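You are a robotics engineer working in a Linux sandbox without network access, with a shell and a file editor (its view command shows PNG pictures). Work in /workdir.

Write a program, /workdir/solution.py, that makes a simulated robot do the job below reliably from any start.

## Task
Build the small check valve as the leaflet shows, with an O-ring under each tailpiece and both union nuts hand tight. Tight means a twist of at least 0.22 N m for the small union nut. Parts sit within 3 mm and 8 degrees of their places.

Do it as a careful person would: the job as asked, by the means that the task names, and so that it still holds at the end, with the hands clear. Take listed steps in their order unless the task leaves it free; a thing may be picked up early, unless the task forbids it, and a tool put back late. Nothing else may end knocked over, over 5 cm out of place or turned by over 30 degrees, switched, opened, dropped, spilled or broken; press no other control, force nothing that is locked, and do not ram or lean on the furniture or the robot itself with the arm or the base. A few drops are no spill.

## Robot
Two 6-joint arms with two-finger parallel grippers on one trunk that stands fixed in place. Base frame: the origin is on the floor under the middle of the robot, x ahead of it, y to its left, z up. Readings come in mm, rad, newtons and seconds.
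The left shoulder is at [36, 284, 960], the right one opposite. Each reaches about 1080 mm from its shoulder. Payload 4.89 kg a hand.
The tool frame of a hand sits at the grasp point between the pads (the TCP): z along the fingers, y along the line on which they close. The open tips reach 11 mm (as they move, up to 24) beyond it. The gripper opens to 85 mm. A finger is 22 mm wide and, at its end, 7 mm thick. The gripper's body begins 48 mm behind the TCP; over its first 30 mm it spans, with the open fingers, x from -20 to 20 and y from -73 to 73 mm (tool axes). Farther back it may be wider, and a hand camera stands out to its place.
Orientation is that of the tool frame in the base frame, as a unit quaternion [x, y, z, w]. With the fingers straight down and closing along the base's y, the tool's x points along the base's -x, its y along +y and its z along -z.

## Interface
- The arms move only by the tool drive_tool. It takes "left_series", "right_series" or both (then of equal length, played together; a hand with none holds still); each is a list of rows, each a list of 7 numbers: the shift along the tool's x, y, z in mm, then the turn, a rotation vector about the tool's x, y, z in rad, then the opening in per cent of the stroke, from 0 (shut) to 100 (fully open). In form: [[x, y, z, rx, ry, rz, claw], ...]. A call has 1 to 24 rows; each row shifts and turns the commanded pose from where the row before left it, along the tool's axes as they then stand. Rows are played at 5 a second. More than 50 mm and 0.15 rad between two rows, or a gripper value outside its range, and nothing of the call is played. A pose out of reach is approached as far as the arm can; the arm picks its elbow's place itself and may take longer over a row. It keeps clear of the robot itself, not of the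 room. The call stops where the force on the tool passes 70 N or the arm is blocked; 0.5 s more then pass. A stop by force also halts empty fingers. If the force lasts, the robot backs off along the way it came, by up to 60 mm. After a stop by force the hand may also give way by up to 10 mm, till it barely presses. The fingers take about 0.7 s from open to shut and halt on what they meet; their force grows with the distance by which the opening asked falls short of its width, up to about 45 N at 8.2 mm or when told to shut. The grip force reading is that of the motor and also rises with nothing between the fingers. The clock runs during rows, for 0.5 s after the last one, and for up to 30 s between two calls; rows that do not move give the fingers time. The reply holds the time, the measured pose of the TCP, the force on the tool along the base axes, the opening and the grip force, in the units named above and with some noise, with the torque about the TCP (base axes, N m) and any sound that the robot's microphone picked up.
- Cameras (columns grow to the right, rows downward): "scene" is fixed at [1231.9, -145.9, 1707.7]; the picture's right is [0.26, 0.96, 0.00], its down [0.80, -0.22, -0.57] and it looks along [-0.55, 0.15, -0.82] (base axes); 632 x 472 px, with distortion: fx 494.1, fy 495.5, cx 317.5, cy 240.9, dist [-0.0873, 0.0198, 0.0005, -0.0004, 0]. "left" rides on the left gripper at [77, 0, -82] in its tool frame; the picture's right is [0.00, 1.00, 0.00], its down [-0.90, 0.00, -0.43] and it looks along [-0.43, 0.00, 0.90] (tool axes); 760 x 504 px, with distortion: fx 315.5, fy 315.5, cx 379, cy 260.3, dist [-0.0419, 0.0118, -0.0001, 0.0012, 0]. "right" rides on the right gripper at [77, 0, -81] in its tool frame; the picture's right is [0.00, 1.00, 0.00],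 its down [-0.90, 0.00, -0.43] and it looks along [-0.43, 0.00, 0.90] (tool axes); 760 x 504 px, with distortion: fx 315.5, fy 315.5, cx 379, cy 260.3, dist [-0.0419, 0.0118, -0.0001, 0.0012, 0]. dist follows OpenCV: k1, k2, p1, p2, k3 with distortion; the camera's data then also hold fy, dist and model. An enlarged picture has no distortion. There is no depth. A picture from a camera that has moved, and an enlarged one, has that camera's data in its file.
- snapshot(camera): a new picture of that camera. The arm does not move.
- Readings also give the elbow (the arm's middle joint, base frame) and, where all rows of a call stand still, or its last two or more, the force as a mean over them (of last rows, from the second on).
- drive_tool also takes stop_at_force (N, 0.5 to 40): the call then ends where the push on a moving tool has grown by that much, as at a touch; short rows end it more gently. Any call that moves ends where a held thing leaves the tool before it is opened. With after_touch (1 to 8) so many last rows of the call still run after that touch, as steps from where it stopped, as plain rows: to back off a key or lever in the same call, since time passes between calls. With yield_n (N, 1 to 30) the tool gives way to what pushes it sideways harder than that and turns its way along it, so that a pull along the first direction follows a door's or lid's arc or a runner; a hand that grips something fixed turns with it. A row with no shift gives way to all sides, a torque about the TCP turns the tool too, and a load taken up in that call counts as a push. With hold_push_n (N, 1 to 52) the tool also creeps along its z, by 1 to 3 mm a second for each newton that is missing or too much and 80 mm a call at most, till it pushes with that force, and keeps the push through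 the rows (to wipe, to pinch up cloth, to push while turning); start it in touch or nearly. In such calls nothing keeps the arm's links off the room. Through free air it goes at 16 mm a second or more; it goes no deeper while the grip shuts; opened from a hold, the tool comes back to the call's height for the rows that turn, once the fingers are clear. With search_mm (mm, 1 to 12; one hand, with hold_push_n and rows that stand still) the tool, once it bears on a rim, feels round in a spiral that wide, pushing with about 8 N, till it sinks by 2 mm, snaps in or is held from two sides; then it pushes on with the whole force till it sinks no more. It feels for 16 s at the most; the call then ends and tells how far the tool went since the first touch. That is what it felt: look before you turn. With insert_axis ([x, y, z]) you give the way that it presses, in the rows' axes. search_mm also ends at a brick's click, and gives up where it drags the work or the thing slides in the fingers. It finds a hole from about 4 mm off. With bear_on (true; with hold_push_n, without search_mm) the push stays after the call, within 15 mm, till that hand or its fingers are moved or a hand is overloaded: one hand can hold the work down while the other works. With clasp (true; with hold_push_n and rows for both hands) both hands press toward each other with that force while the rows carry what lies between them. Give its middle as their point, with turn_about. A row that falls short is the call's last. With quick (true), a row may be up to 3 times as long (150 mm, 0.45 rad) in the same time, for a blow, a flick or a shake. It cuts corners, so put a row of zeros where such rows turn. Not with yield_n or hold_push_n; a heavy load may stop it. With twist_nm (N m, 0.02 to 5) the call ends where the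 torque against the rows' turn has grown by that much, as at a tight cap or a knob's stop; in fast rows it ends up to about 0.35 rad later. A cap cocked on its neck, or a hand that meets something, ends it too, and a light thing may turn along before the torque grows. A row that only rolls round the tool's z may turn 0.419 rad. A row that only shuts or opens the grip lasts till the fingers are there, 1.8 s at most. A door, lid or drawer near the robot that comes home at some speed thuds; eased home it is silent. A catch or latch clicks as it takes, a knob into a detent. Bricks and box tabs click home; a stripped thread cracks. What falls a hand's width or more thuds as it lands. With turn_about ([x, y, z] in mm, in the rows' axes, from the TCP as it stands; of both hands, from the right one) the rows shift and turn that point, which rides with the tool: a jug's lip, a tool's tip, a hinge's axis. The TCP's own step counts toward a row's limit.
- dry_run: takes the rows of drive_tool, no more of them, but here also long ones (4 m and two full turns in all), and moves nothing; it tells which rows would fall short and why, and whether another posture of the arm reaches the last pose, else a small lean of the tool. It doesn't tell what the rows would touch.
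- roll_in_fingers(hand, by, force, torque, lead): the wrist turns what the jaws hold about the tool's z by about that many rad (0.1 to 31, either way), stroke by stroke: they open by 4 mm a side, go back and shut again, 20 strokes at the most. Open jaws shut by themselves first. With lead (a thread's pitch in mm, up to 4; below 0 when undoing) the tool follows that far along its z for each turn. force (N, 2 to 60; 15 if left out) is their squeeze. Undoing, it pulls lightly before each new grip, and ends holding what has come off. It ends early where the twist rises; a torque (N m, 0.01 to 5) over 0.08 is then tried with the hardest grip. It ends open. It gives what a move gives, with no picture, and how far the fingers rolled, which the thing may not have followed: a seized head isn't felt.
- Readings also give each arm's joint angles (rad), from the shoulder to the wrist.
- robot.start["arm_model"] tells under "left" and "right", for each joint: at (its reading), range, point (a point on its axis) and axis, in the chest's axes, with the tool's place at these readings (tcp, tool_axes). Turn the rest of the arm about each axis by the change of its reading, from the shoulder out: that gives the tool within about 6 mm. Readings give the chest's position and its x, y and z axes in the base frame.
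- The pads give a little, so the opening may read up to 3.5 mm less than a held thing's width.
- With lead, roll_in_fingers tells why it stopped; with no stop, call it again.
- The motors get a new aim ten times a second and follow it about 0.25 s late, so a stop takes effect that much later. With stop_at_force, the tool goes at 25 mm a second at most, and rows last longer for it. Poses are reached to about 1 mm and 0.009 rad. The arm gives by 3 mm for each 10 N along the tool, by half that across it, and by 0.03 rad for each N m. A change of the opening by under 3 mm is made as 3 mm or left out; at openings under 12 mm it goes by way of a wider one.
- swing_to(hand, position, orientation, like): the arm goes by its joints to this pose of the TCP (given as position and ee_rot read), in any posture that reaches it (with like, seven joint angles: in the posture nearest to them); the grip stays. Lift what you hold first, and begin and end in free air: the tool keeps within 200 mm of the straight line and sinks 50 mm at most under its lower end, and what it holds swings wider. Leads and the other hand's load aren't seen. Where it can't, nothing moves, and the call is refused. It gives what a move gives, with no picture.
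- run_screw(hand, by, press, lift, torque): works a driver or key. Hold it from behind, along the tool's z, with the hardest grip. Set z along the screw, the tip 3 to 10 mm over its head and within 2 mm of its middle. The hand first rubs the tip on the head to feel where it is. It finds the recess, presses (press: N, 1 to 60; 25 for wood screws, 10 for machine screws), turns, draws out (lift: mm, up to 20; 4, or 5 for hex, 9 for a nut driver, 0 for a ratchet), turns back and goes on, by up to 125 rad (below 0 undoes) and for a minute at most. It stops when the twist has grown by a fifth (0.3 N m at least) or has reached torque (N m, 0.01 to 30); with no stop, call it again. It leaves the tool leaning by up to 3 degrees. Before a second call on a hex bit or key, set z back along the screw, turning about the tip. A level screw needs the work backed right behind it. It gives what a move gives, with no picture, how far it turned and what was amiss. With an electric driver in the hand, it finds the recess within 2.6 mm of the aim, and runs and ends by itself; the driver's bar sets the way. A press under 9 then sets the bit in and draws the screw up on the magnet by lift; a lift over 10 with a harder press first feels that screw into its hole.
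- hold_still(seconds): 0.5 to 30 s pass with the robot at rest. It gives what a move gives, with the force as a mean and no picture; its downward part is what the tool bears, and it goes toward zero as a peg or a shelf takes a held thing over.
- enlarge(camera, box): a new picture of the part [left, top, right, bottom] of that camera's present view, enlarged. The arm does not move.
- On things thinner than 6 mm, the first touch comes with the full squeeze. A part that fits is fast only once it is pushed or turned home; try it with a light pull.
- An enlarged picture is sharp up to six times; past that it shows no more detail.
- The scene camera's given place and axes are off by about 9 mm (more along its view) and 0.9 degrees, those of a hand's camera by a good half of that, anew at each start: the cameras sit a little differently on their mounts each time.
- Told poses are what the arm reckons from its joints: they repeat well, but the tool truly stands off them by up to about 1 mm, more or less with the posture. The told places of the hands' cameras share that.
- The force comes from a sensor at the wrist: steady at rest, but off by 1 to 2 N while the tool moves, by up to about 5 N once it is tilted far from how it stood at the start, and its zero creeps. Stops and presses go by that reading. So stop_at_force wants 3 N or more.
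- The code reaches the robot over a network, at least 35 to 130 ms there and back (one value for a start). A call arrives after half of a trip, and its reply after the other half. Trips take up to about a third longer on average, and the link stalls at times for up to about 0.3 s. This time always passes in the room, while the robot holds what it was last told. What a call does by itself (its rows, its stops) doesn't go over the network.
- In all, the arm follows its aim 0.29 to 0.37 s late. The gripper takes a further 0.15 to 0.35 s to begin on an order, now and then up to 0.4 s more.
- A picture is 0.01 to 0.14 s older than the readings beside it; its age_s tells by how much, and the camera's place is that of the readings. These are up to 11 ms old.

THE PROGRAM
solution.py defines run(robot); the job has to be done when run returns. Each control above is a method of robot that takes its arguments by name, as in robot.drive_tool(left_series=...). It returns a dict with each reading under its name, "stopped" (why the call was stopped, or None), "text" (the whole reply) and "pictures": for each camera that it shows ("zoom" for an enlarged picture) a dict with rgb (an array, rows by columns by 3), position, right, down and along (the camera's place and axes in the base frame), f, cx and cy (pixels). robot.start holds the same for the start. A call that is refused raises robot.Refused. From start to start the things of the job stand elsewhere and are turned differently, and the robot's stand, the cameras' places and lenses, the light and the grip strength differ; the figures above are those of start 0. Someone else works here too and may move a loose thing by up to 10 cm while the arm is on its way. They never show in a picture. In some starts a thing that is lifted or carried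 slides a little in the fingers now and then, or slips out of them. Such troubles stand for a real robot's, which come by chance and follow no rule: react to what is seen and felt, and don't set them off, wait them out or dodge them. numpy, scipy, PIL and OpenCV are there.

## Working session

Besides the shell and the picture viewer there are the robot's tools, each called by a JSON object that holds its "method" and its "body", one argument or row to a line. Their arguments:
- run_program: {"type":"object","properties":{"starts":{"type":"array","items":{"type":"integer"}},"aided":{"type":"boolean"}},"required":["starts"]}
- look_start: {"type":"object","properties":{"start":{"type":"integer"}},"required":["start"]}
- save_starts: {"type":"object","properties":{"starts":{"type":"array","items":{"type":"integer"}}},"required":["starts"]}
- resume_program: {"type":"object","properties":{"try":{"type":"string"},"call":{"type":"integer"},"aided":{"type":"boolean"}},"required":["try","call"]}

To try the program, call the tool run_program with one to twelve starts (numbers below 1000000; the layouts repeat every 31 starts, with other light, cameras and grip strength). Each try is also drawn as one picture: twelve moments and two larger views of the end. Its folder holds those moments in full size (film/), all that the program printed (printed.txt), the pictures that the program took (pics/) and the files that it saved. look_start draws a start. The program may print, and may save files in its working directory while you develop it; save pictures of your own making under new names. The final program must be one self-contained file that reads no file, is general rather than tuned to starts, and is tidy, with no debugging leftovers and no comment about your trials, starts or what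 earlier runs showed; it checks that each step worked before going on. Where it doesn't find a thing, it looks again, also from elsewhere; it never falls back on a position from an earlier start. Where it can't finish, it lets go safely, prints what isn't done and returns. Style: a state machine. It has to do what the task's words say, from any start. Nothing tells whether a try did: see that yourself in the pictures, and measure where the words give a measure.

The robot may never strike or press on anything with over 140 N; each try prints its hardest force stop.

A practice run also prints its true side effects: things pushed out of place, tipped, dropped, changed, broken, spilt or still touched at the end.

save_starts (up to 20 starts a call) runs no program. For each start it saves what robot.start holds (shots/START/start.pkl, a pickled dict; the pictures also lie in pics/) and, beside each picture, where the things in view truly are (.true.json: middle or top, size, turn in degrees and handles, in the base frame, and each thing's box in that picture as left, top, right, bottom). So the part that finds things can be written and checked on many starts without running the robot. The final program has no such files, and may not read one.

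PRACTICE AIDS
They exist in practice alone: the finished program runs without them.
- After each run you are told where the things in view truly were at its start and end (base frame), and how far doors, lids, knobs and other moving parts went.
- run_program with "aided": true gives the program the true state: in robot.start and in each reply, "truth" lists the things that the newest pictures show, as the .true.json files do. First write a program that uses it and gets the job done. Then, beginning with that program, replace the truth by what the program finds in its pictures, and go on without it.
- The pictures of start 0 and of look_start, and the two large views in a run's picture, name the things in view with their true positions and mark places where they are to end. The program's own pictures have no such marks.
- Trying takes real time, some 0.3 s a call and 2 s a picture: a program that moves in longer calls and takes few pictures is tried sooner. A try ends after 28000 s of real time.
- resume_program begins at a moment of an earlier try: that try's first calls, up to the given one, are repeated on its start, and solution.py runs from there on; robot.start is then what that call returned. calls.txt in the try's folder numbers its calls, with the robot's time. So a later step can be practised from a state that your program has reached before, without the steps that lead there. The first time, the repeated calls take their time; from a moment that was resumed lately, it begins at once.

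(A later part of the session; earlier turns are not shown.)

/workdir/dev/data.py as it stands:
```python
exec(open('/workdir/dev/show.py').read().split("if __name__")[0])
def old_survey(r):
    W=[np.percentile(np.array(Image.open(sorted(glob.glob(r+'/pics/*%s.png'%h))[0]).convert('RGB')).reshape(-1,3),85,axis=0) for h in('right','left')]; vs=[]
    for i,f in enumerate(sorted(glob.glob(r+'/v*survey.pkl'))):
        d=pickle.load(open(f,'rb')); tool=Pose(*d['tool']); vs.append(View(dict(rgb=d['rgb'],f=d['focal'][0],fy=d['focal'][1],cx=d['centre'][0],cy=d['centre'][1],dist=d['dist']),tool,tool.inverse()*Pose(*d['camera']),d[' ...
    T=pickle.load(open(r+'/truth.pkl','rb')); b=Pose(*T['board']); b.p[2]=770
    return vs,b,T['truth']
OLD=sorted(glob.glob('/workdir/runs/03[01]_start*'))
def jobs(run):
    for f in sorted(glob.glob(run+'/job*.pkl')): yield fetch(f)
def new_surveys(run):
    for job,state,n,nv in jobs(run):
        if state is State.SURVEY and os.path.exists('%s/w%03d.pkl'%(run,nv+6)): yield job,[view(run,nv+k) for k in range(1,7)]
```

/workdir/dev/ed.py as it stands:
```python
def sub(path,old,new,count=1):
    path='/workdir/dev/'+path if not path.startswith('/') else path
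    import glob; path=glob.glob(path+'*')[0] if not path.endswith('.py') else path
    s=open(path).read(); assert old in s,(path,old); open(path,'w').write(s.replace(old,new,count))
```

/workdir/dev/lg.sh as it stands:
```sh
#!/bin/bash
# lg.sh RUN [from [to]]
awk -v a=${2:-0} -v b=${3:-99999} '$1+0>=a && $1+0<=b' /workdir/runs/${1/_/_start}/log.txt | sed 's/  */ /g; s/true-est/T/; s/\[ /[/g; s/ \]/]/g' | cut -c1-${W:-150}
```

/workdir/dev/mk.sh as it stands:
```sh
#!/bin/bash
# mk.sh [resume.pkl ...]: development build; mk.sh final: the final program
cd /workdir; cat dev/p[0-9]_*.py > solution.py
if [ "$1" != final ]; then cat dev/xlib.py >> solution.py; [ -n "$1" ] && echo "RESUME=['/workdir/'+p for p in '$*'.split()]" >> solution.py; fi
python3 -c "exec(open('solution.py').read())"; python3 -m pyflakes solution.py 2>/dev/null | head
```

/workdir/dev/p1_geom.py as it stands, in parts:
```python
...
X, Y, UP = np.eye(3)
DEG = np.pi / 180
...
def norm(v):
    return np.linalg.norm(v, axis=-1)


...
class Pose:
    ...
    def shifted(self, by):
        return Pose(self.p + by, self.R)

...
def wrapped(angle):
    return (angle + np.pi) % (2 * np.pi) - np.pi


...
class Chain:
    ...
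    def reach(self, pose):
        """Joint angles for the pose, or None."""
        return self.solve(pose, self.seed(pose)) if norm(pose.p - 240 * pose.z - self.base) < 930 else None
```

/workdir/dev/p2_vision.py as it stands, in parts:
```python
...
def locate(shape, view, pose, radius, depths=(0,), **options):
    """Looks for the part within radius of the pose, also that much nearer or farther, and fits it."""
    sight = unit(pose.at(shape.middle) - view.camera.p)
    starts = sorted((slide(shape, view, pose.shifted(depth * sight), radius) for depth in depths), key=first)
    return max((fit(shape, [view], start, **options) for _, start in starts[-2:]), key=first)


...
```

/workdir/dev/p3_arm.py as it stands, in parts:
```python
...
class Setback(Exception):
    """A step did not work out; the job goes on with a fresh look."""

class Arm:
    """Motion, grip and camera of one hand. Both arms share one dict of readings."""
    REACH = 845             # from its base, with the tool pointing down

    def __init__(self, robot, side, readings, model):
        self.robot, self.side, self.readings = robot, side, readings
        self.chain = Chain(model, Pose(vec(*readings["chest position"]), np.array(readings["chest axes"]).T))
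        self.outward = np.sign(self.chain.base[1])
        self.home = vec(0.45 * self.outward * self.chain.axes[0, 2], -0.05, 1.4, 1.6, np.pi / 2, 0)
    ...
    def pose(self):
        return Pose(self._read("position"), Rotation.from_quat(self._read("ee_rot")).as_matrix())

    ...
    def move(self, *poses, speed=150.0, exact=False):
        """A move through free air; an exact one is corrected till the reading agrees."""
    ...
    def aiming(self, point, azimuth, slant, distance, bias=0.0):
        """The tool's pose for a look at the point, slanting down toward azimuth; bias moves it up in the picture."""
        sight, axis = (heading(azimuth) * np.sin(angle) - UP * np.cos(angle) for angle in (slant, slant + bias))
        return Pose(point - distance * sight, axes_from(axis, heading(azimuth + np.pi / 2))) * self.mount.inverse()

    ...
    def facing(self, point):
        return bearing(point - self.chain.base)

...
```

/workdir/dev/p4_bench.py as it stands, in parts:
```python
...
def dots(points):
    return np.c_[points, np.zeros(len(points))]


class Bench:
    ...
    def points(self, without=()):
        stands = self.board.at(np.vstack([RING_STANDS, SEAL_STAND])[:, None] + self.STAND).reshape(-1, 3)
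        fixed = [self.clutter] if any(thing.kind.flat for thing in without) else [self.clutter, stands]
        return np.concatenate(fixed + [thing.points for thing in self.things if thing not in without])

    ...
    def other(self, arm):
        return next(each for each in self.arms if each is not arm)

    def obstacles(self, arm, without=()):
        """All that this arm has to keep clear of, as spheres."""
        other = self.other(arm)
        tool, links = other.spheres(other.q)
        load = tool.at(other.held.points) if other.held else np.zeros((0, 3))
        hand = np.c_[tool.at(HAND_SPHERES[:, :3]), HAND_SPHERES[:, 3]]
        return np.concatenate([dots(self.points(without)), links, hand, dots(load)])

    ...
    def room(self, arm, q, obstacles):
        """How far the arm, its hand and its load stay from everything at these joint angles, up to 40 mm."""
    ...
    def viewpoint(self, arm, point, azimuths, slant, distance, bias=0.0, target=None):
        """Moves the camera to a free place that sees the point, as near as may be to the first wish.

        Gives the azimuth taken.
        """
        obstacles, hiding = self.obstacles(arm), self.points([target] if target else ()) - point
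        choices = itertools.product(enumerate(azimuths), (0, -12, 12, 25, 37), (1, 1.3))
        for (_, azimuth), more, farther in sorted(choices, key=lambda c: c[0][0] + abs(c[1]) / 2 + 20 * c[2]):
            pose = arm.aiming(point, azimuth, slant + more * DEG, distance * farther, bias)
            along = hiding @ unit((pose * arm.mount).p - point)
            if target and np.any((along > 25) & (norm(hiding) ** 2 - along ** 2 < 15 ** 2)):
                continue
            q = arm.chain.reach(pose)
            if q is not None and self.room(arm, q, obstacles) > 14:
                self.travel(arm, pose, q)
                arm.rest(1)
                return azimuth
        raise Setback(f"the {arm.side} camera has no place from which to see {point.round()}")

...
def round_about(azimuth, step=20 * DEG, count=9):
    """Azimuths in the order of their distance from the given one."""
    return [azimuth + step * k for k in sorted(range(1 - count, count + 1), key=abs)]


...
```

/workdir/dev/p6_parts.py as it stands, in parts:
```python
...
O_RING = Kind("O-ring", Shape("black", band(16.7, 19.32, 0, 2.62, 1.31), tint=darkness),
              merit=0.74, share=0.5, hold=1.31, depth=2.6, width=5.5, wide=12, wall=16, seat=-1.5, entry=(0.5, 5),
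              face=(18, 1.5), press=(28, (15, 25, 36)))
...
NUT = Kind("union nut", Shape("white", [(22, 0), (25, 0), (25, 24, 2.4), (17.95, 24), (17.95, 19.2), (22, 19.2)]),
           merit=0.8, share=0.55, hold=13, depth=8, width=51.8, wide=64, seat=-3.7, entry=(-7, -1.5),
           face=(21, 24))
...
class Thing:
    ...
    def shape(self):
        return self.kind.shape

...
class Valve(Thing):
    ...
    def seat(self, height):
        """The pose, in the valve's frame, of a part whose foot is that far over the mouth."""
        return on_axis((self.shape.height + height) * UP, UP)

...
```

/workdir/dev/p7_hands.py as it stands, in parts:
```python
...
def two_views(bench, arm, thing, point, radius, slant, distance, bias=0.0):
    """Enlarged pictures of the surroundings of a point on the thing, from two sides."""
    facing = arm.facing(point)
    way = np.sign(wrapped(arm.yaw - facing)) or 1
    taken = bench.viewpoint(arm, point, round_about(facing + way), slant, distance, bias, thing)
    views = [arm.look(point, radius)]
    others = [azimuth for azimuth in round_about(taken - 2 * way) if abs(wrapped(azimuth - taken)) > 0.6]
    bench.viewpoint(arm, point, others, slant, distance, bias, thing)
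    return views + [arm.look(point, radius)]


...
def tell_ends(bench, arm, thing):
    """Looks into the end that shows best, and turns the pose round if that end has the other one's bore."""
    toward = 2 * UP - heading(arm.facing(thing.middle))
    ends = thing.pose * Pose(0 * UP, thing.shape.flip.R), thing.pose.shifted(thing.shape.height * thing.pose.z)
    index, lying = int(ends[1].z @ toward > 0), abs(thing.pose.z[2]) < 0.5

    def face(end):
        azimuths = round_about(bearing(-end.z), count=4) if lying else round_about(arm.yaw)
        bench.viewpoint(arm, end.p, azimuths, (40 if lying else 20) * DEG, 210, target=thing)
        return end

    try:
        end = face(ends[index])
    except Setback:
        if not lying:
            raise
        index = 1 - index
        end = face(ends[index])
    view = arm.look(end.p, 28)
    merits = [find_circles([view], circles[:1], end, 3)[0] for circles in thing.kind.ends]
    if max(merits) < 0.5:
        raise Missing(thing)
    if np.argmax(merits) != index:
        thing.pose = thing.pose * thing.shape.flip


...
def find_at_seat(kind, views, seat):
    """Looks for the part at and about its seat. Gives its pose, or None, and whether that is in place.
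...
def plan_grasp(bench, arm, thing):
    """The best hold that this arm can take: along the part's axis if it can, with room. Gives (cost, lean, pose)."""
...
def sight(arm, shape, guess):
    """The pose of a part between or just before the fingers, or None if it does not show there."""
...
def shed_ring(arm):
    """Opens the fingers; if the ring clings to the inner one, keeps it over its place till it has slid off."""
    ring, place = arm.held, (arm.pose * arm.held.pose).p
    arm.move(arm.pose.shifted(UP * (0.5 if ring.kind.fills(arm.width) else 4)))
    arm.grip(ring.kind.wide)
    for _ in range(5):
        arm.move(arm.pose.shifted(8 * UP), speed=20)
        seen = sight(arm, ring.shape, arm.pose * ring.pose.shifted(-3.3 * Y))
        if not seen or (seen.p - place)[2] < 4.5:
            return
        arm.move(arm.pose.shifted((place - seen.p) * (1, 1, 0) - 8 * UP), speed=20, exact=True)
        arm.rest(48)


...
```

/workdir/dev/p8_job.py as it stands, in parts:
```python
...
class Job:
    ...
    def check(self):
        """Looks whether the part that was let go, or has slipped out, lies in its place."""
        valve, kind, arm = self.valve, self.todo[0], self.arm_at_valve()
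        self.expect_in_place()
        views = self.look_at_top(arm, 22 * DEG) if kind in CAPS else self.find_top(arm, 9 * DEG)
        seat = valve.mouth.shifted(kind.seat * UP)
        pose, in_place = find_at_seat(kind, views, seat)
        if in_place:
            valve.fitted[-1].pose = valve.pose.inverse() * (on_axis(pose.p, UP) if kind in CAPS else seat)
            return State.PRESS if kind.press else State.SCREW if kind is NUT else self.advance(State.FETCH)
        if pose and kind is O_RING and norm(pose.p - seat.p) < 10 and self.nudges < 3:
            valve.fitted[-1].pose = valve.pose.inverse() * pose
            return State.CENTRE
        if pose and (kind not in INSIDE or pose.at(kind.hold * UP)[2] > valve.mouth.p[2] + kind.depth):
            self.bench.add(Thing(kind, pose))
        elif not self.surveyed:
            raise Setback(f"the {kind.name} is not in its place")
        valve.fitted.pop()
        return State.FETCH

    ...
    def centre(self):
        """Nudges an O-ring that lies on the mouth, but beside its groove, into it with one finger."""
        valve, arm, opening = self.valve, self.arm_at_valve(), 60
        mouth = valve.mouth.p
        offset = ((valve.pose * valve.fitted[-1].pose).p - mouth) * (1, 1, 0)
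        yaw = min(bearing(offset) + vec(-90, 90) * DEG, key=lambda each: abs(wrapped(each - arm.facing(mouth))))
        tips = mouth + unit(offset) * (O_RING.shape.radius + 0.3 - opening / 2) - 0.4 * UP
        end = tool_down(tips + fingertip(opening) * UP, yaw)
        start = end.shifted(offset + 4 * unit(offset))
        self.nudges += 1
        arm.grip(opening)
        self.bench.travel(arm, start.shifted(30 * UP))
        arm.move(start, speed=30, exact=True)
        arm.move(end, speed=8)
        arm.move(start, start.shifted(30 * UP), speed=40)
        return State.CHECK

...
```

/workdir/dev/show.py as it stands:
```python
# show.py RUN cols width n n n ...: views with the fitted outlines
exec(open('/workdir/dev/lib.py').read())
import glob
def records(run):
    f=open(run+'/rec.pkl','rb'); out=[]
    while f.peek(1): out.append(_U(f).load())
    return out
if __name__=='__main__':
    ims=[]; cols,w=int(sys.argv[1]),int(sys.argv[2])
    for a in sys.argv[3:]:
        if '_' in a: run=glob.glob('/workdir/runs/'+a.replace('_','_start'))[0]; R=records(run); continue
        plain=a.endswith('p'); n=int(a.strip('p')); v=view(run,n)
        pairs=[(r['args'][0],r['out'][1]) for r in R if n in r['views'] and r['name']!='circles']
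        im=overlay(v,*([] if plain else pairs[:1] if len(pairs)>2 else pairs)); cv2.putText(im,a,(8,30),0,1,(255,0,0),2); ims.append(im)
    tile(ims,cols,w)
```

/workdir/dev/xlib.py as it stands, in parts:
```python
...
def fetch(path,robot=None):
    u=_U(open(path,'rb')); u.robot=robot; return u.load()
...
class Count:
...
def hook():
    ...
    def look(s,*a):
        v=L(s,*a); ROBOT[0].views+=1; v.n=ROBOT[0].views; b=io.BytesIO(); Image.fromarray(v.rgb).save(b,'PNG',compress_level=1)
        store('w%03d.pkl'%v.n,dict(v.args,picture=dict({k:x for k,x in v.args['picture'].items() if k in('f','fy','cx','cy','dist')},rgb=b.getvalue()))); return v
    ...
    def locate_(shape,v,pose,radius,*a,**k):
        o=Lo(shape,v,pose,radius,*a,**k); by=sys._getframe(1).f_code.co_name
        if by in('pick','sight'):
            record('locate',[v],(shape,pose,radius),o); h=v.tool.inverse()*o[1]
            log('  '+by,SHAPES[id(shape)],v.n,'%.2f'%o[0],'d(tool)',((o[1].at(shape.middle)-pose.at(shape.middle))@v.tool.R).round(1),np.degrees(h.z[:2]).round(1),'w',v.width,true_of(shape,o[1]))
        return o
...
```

```bash
cd /workdir; W=250 dev/lg.sh 042_65 478 640 | grep -v "measure O_RING \[1[01]" | head -30; sed -n '476,488p' runs/042_start65/calls.txt | cut -c1-220; ls runs/042_start65 | head -8; head -20 runs/042_start65/calls.txt | cut -c1-200
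```

```text
478 806s circles 10.5 [108, 109] 1.07 [721. -90. 903.1] d [-0.3 -0.1]
478 806s == CENTRE O-ring
485 821s !! thud
486 823s == CHECK O-ring
493 833s circles 10.5 [110, 111] 1.01 [721. -90.1 903.1] d [-0. -0.1]
493 833s PRINT check: the O-ring is not in its place
493 833s SETBACK
493 833s == RECOVER O-ring
497 844s == SURVEY O-ring
520 884s survey body [720 -90 850] t0 | n nut [940 -230 772] t0 | piece [589 -215 780] t21 | -ring [693 -35 772] t0
520 884s == STAND O-ring
520 884s == CHECK O-ring
526 904s circles 10.5 [118, 119] 0.99 [720.2 -90.3 903.1] d [0.3 0.]
526 904s == FETCH O-ring
533 916s measure O_RING [120, 121] 0.97 [692.6 -35.5 771.5] d [-0.3 -0.7 0.9] [-2.4 2.] T [-0.5 -0.5 -0.8] t177
533 916s grasp right cost 11 lean 0 tilt 3 0.0s
536 923s pick O_RING 122 1.00 d(tool) [0.4 -0.1 0.] [0.1 0.] w 11.5 T [-0.1 -0.7 -0.7] t177
538 926s feel pick True short [-0.3 0.2 3.5] at [699.4 -20.8 795.5] w 11.5
544 934s sight O_RING 123 0.97 d(tool) [-0.3 -0.4 0.3] [0.2 -0.1] w 5.1 T [-0.4 0.1 -0.5] t177
544 934s == INSERT O-ring
550 943s circles 10.5 [124, 125] 0.98 [720.1 -90.1 903.1] d [-0. 0.2]
552 944s sight O_RING 126 1.00 d(tool) [0.2 -0. -0.2] [-0. -0.2] w 5.1 T [-0.3 -0.4 -0.9] t180
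554 948s feel insert False short [0.2 0.5 0.2] at [704.4 -87.5 928.1] w 5.1
558 952s sight O_RING 127 0.56 d(tool) [5.3 5.8 3.4] [-2.1 5.8] w 12.2 T [2.7 3.5 -7.8] t180
566 968s sight O_RING 128 0.21 d(tool) [-2.3 -7.1 -0.4] [1.8 3.5] w 12.2 T [-14.1 -8. -11.3] t180
566 968s sight O_RING 128 0.78 d(tool) [6.5 6. 10.4] [3.9 0.5] w 12.2 T [-0. -0.7 -0.4] t180
566 968s sight O_RING 128 0.56 d(tool) [7. 6.2 7.6] [-8. 2.4] w 12.2 T [0.2 -0.2 -3.2] t180
566 968s sight O_RING 128 0.76 d(tool) [6.5 6. 10.5] [3.9 0.6] w 12.2 T [-0. -0.7 -0.3] t180
568 970s == CHECK O-ring
574 978s circles 10.5 [129, 130] 0.88 [720. -90.4 903.1] d [-0.1 -0.3]
476 805.3 s drive_tool
477 806.2 s drive_tool
478 806.3 s enlarge
479 808.7 s drive_tool
480 814.3 s drive_tool
481 815.6 s drive_tool
482 817.5 s drive_tool
483 818.5 s drive_tool
484 819.4 s drive_tool
485 821.3 s drive_tool
486 823.2 s drive_tool
487 824.8 s drive_tool
488 825.7 s drive_tool
calls.txt
film
film.png
job0471.pkl
job0478.pkl
job0486.pkl
job0493.pkl
job0497.pkl
1 0.1 s snapshot
2 0.3 s snapshot
3 6.5 s drive_tool
4 9.3 s drive_tool
5 10.2 s drive_tool
6 10.3 s enlarge
7 14.3 s drive_tool
8 15.2 s drive_tool
9 15.3 s enlarge
10 19.4 s drive_tool
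11 20.3 s drive_tool
12 20.4 s enlarge
13 24.6 s drive_tool
14 25.5 s drive_tool
15 25.6 s enlarge
16 29.8 s drive_tool
17 30.7 s drive_tool
18 30.8 s enlarge
19 34.7 s drive_tool
20 35.7 s drive_tool
```

```bash
cd /workdir; W=200 dev/lg.sh 043_68 608 722 | grep -v "^6[0-9]* [0-9]*s SETB"; cat > /tmp/t.py <<'E'
exec(open('/workdir/dev/data.py').read())
for n in (608,648,684):
    job,st,_,_=fetch('/workdir/runs/043_start68/job%04d.pkl'%n); b=job.bench
    th=next(t for t in b.things if t.kind is NUT)
    print(n,th.middle,th.tilt/DEG,[(a.side,plan_grasp(b,a,th)[:2]) for a in job.arms])
    for a in job.arms:
        ob=b.obstacles(a); ok=[]
        o=b.other(a); 
        ob=dots(b.points())
        for az in round_about(a.facing(th.middle),count=5):
            for more in (0,12,25,37):
                for far in (1,1.3,1.6):
                    q=a.chain.reach(a.aiming(th.middle,az,(27+more)*DEG,230*far))
                    if q is not None: ok.append((round((az-a.facing(th.middle))/DEG),more,far,round(b.room(a,q,ob))))
        print(a.side,ok)
E
python3 /tmp/t.py | cut -c1-900
```

```text
608 1032s measure TAILPIECE [133, 134] 0.81 [690.9 -8.6 903.6] d [0.2 0.2 0.8] [1. -0.2] T [-0.2 -1.4 -0.1] t0
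608 1032s == FETCH union nut
614 1046s PRINT fetch: the right camera has no place from which to see [1003. -13. 781.]
614 1046s == RECOVER union nut
618 1055s == SURVEY union nut
641 1093s survey body [691 -10 849] t0 | n nut [1003 -13 781] t21
641 1093s == STAND union nut
648 1118s measure FIG [142, 143] 0.49 [689.8 -10.1 797.8] d [-1.3 -0.5 0.4] [0.4 0.1] T [-0.2 0. 1.2] t180
648 1118s == FETCH union nut
652 1126s PRINT fetch: the right camera has no place from which to see [1003. -13. 781.]
652 1126s == RECOVER union nut
656 1135s == SURVEY union nut
677 1167s survey body [691 -8 849] t0 | n nut [1002 -13 781] t21
677 1167s == STAND union nut
684 1199s measure FIG [151, 152] 0.49 [689.7 -10. 798.3] d [-0.9 -1.8 0.9] [0.5 0.1] T [-0.1 -0. 0.7] t180
684 1199s == FETCH union nut
691 1210s measure NUT [153, 154] 0.96 [1000.2 -14.1 765.5] d [1.2 -1.2 -3.3] [12.4 -0.1] T [0.2 0.1 -0.2] t13
691 1210s measure NUT [153, 154] 0.97 [1000.2 -14.1 765.5] d [1.2 -1.2 -3.3] [12.4 -0.1] T [0.2 0.1 -0.2] t13
691 1210s measure NUT [153, 154] 0.57 [1005.3 -14. 787.3] d [-0.5 -0.2 -1.5] [-0.26 -0.02 -0.97] T [0.8 0.3 1.3] t13
691 1210s grasp right cost 50 lean 45 tilt 32 0.5s
694 1215s pick NUT 155 0.94 d(tool) [0.2 -0.2 0.] [-40.6 0.1] w 64.5 T [0.4 0.2 -0.1] t13
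696 1219s feel pick False short [-0.1 0.5 -0.] at [994.3 -13.5 791.3] w 64.5
699 1222s sight NUT 156 0.87 d(tool) [0.2 0.4 0.1] [-40.8 -0.1] w 51.7 T [0.1 -0.4 0.5] t13
702 1230s sight NUT 157 0.84 d(tool) [0.8 -0.1 0.2] [-42.4 -0.1] w 51.7 T [0. 0. 0.3] t1
704 1234s feel put_down True short [0.2 -1. 8.1] at [550.6 -86.8 794.6] w 51.7
706 1237s == FETCH union nut
713 1250s measure NUT [158, 159] 0.80 [560.7 -79.8 769.6] d [0.4 0.6 -0.7] [-0.6 -0.9] T [0.4 -0. 0.4] t0
713 1250s measure NUT [158, 159] 0.45 [560.6 -80.5 791.6] d [0.3 0.2 -2.] [0.02 0.06 -1.] T [0.2 -0.2 2.4] t0
713 1250s grasp right cost -2 lean 0 tilt 1 0.3s
716 1255s pick NUT 160 0.88 d(tool) [0.1 -0.2 -0.3] [-0.7 0.1] w 64.5 T [0.4 0.2 0.1] t0
718 1258s feel pick False short [-0.1 -0.2 0.2] at [560.3 -80.4 795.1] w 64.5
721 1262s sight NUT 161 0.90 d(tool) [0.4 -0.3 -0.5] [-0.8 0.2] w 52.1 T [0.5 0.5 -0.5] t0
721 1262s == INSERT union nut
608 [1003.21  -12.58  780.54] 21.999999999999993 [('left', (np.float64(20.721402597826675), np.float64(0.2617993877991494))), ('right', (np.float64(10.142398496129884), np.float64(0.13962634015954636)))]
left [(0, 12, 1.3, 40), (0, 12, 1.6, 40), (0, 25, 1, 40), (0, 25, 1.3, 40), (0, 25, 1.6, 40), (0, 37, 1, 40), (0, 37, 1.3, 40), (0, 37, 1.6, 40), (-20, 12, 1.6, 40), (-20, 25, 1, 40), (-20, 25, 1.3, 40), (-20, 25, 1.6, 40), (-20, 37, 1, 19), (-20, 37, 1.3, 17), (-20, 37, 1.6, -5), (20, 12, 1.6, 40), (20, 25, 1, 40), (20, 25, 1.3, 40), (20, 25, 1.6, 40), (20, 37, 1, 9), (20, 37, 1.3, -11), (20, 37, 1.6, 12), (-40, 25, 1, 26), (-40, 25, 1.3, 40), (-40, 25, 1.6, 40), (-40, 37, 1, 14), (-40, 37, 1.3, -23), (-40, 37, 1.6, -25), (40, 25, 1, 40), (40, 25, 1.3, 40), (40, 25, 1.6, 40), (40, 37, 1, 15), (40, 37, 1.3, 40), (40, 37, 1.6, 27)]
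right [(0, 12, 1.3, 40), (0, 12, 1.6, 40), (0, 25, 1, 40), (0, 25, 1.3, 40), (0, 25, 1.6, 40), (0, 37, 1, 40), (0, 37, 1.3, 40), (0, 37, 1.6, 40), (-20, 12, 1.3, 40), (-20, 12, 1.6, 40), (-20, 25, 1, 40), (-20, 25, 1.3, 40), (-20, 25, 1.6, 40), (-20, 37, 1, 4), (-20, 37, 1.3, -5), (-20, 37, 1.6, 2), (20, 12, 1.3, 40), (20, 12, 1.6, 40), (20, 25, 1, 40), (20, 25, 1.3, 40), (20, 25, 1.6, 40), (20, 37, 1, 40), (20, 37, 1.3, 40), (20, 37, 1.6, 40), (-40, 25, 1, 40), (-40, 25, 1.3, 40), (-40, 25, 1.6, 40), (-40, 37, 1, 11), (-40, 37, 1.3, 40), (-40, 37, 1.6, 32), (40, 25, 1, 40), (40, 25, 1.3, 40), (40, 25, 1.6, 40), (40, 37, 1, 40), (40, 37, 1.3, 40), (40, 37, 1.6, 40), (-60, 37, 1.6, 40), (60, 37, 1.3, 40), (60, 37, 1.6, 40)]
648 [1003.5   -12.7   780.54] 21.99999999999999 [('left', (np.float64(30.396016141284665), np.float64(0.2617993877991494))), ('right', (np.float64(10.142368255260669), np.float64(0.13962634015954636)))]
left [(0, 12, 1.3, 40), (0, 12, 1.6, 40), (0, 25, 1, 40), (0, 25, 1.3, 40), (0, 25, 1.6, 40), (0, 37, 1, 40), (0, 37, 1.3, 40), (0, 37, 1.6, 40), (-20, 12, 1.6, 40), (-20, 25, 1, 40), (-20, 25, 1.3, 40), (-20, 25, 1.6, 40), (-20, 37, 1, 19), (-20, 37, 1.3, 17), (-20, 37, 1.6, -5), (20, 12, 1.6, 40), (20, 25, 1, 40), (20, 25, 1.3, 40), (20, 25, 1.6, 40), (20, 37, 1, 10), (20, 37, 1.3, -11), (20, 37, 1.6, 11), (-40, 25, 1, 26), (-40, 25, 1.3, 40), (-40, 25, 1.6, 40), (-40, 37, 1, 14), (-40, 37, 1.3, -23), (-40, 37, 1.6, -25), (40, 25, 1, 40), (40, 25, 1.3, 40), (40, 25, 1.6, 40), (40, 37, 1, 15), (40, 37, 1.3, 40), (40, 37, 1.6, 27)]
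right [(0, 12, 1.3, 40), (0, 12, 1.6, 40), (0, 25, 1, 40), (0, 25, 1.3, 40), (0, 25, 1.6, 40), (0, 37, 1, 40), (0, 37, 1.3, 40), (0, 37, 1.6, 40), (-20, 12, 1.3, 40), (-20, 12, 1.6, 40), (-20, 25, 1, 40), (-20, 25, 1.3, 40), (-20, 25, 1.6, 40), (-20, 37, 1, 4), (-20, 37, 1.3, -6), (-20, 37, 1.6, 2), (20, 12, 1.3, 40), (20, 12, 1.6, 40), (20, 25, 1, 40), (20, 25, 1.3, 40), (20, 25, 1.6, 40), (20, 37, 1, 40), (20, 37, 1.3, 40), (20, 37, 1.6, 40), (-40, 25, 1, 40), (-40, 25, 1.3, 40), (-40, 25, 1.6, 40), (-40, 37, 1, 11), (-40, 37, 1.3, 40), (-40, 37, 1.6, 33), (40, 25, 1, 40), (40, 25, 1.3, 40), (40, 25, 1.6, 40), (40, 37, 1, 40), (40, 37, 1.3, 40), (40, 37, 1.6, 40), (-60, 37, 1.6, 40), (60, 37, 1.3, 40), (60, 37, 1.6, 40)]
684 [1001.55  -12.91  780.54] 21.99999999999999 [('left', (np.float64(104.20643235729158), np.float64(0.9075712110370514))), ('right', (np.float64(70.5240612829144), np.float64(0.9075712110370514)))]
left [(0, 12, 1.3, 40), (0, 12, 1.6, 40), (0, 25, 1, 40), (0, 25, 1.3, 40), (0, 25, 1.6, 40), (0, 37, 1, 40), (0, 37, 1.3, 40), (0, 37, 1.6, 40), (-20, 12, 1.3, 40), (-20, 12, 1.6, 40), (-20, 25, 1, 40), (-20, 25, 1.3, 40), (-20, 25, 1.6, 40), (-20, 37, 1, 19), (-20, 37, 1.3, 17), (-20, 37, 1.6, -5), (20, 12, 1.6, 40), (20, 25, 1, 40), (20, 25, 1.3, 40), (20, 25, 1.6, 40), (20, 37, 1, 10), (20, 37, 1.3, -11), (20, 37, 1.6, 13), (-40, 25, 1, 28), (-40, 25, 1.3, 40), (-40, 25, 1.6, 40), (-40, 37, 1, 14), (-40, 37, 1.3, -24), (-40, 37, 1.6, -25), (40, 25, 1, 40), (40, 25, 1.3, 40), (40, 25, 1.6, 40), (40, 37, 1, 15), (40, 37, 1.3, 40), (40, 37, 1.6, 25)]
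right [(0, 12, 1.3, 40), (0, 12, 1.6, 40), (0, 25, 1, 40), (0, 25, 1.3, 40), (0, 25, 1.6, 40), (0, 37, 1, 40), (0, 37, 1.3, 40), (0, 37, 1.6, 40), (-20, 12, 1.3, 40), (-20, 12, 1.6, 40), (-20, 25, 1, 40), (-20, 25, 1.3, 40), (-20, 25, 1.6, 40), (-20, 37, 1, 4), (-20, 37, 1.3, -6), (-20, 37, 1.6, 3), (20, 12, 1.3, 40), (20, 12, 1.6, 40), (20, 25, 1, 40), (20, 25, 1.3, 40), (20, 25, 1.6, 40), (20, 37, 1, 40), (20, 37, 1.3, 40), (20, 37, 1.6, 40), (-40, 25, 1, 40), (-40, 25, 1.3, 40), (-40, 25, 1.6, 40), (-40, 37, 1, 11), (-40, 37, 1.3, 40), (-40, 37, 1.6, 32), (40, 25, 1, 40), (40, 25, 1.3, 40), (40, 25, 1.6, 40), (40, 37, 1, 40), (40, 37, 1.3, 40), (40, 37, 1.6, 40), (-60, 37, 1.6, 40), (60, 37, 1.3, 40), (60, 37, 1.6, 40)]
```

```bash
cd /workdir; cat > /tmp/e.py <<'E'
exec(open('/workdir/dev/ed.py').read())
sub('p7_','''    ring, place = arm.held, (arm.pose * arm.held.pose).p
''','''    ring, place = arm.held, arm.pose * arm.held.pose
''')
sub('p7_','''        seen = sight(arm, ring.shape, arm.pose * ring.pose.shifted(-3.3 * Y))
        if not seen or (seen.p - place)[2] < 4.5:
            return
        arm.move(arm.pose.shifted((place - seen.p) * (1, 1, 0) - 8 * UP), speed=20, exact=True)
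''','''        clinging, view = arm.pose * ring.pose.shifted(-3.3 * Y), arm.look(place.p, 38)
        share, seen = max((locate(ring.shape, view, guess, 6) for guess in (place, clinging)), key=first)
        if share < 0.7 or norm(seen.p - clinging.p) > 4:
            return
        arm.move(arm.pose.shifted((place.p - seen.p) * (1, 1, 0) - 8 * UP), speed=20, exact=True)
''')
sub('p3_','''class Arm:''','''class NoView(Setback):
    """The camera has no place from which to see something."""


class Arm:''')
sub('p4_','raise Setback(f"the {arm.side} camera has no place','raise NoView(f"the {arm.side} camera has no place')
sub('p7_','''    facing = arm.facing(point)
    way = np.sign(wrapped(arm.yaw - facing)) or 1
    taken = bench.viewpoint(arm, point, round_about(facing + way), slant, distance, bias, thing)
    views = [arm.look(point, radius)]
    others = [azimuth for azimuth in round_about(taken - 2 * way) if abs(wrapped(azimuth - taken)) > 0.6]
    bench.viewpoint(arm, point, others, slant, distance, bias, thing)
    return views + [arm.look(point, radius)]
''','''    def look_from(azimuths):
        try:
            azimuth = bench.viewpoint(arm, point, azimuths, slant, distance, bias, thing)
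        except NoView:
            azimuth = bench.viewpoint(arm, point, azimuths, slant, distance, bias)
        return azimuth, arm.look(point, radius)

    facing = arm.facing(point)
    way = np.sign(wrapped(arm.yaw - facing)) or 1
    taken, view = look_from(round_about(facing + way))
    others = [azimuth for azimuth in round_about(taken - 2 * way) if abs(wrapped(azimuth - taken)) > 0.6]
    return [view, look_from(others)[1]]
''')
sub('p7_','''    except Setback:
        if not lying:''','''    except NoView:
        if not lying:''')
sub('p8_','(O_RING.shape.radius + 0.3 - opening / 2) - 0.4 * UP','(O_RING.shape.radius + 0.6 - opening / 2) - 2 * UP')
sub('p8_','''        pose, in_place = find_at_seat(kind, views, seat)
        if in_place:
''','''        pose, in_place = find_at_seat(kind, views, seat)
        if in_place or (self.nudges and pose and norm((pose.p - seat.p)[:2]) < 1.8 and (pose.p - seat.p)[2] < 3):
''')
sub('xlib.py',"if by in('pick','sight'):","by='shed' if by=='<genexpr>' and sys._getframe(2).f_code.co_name=='shed_ring' else by\n        if by in('pick','sight','shed'):")
E
python3 /tmp/e.py; dev/mk.sh
```

```text
(no output)
```

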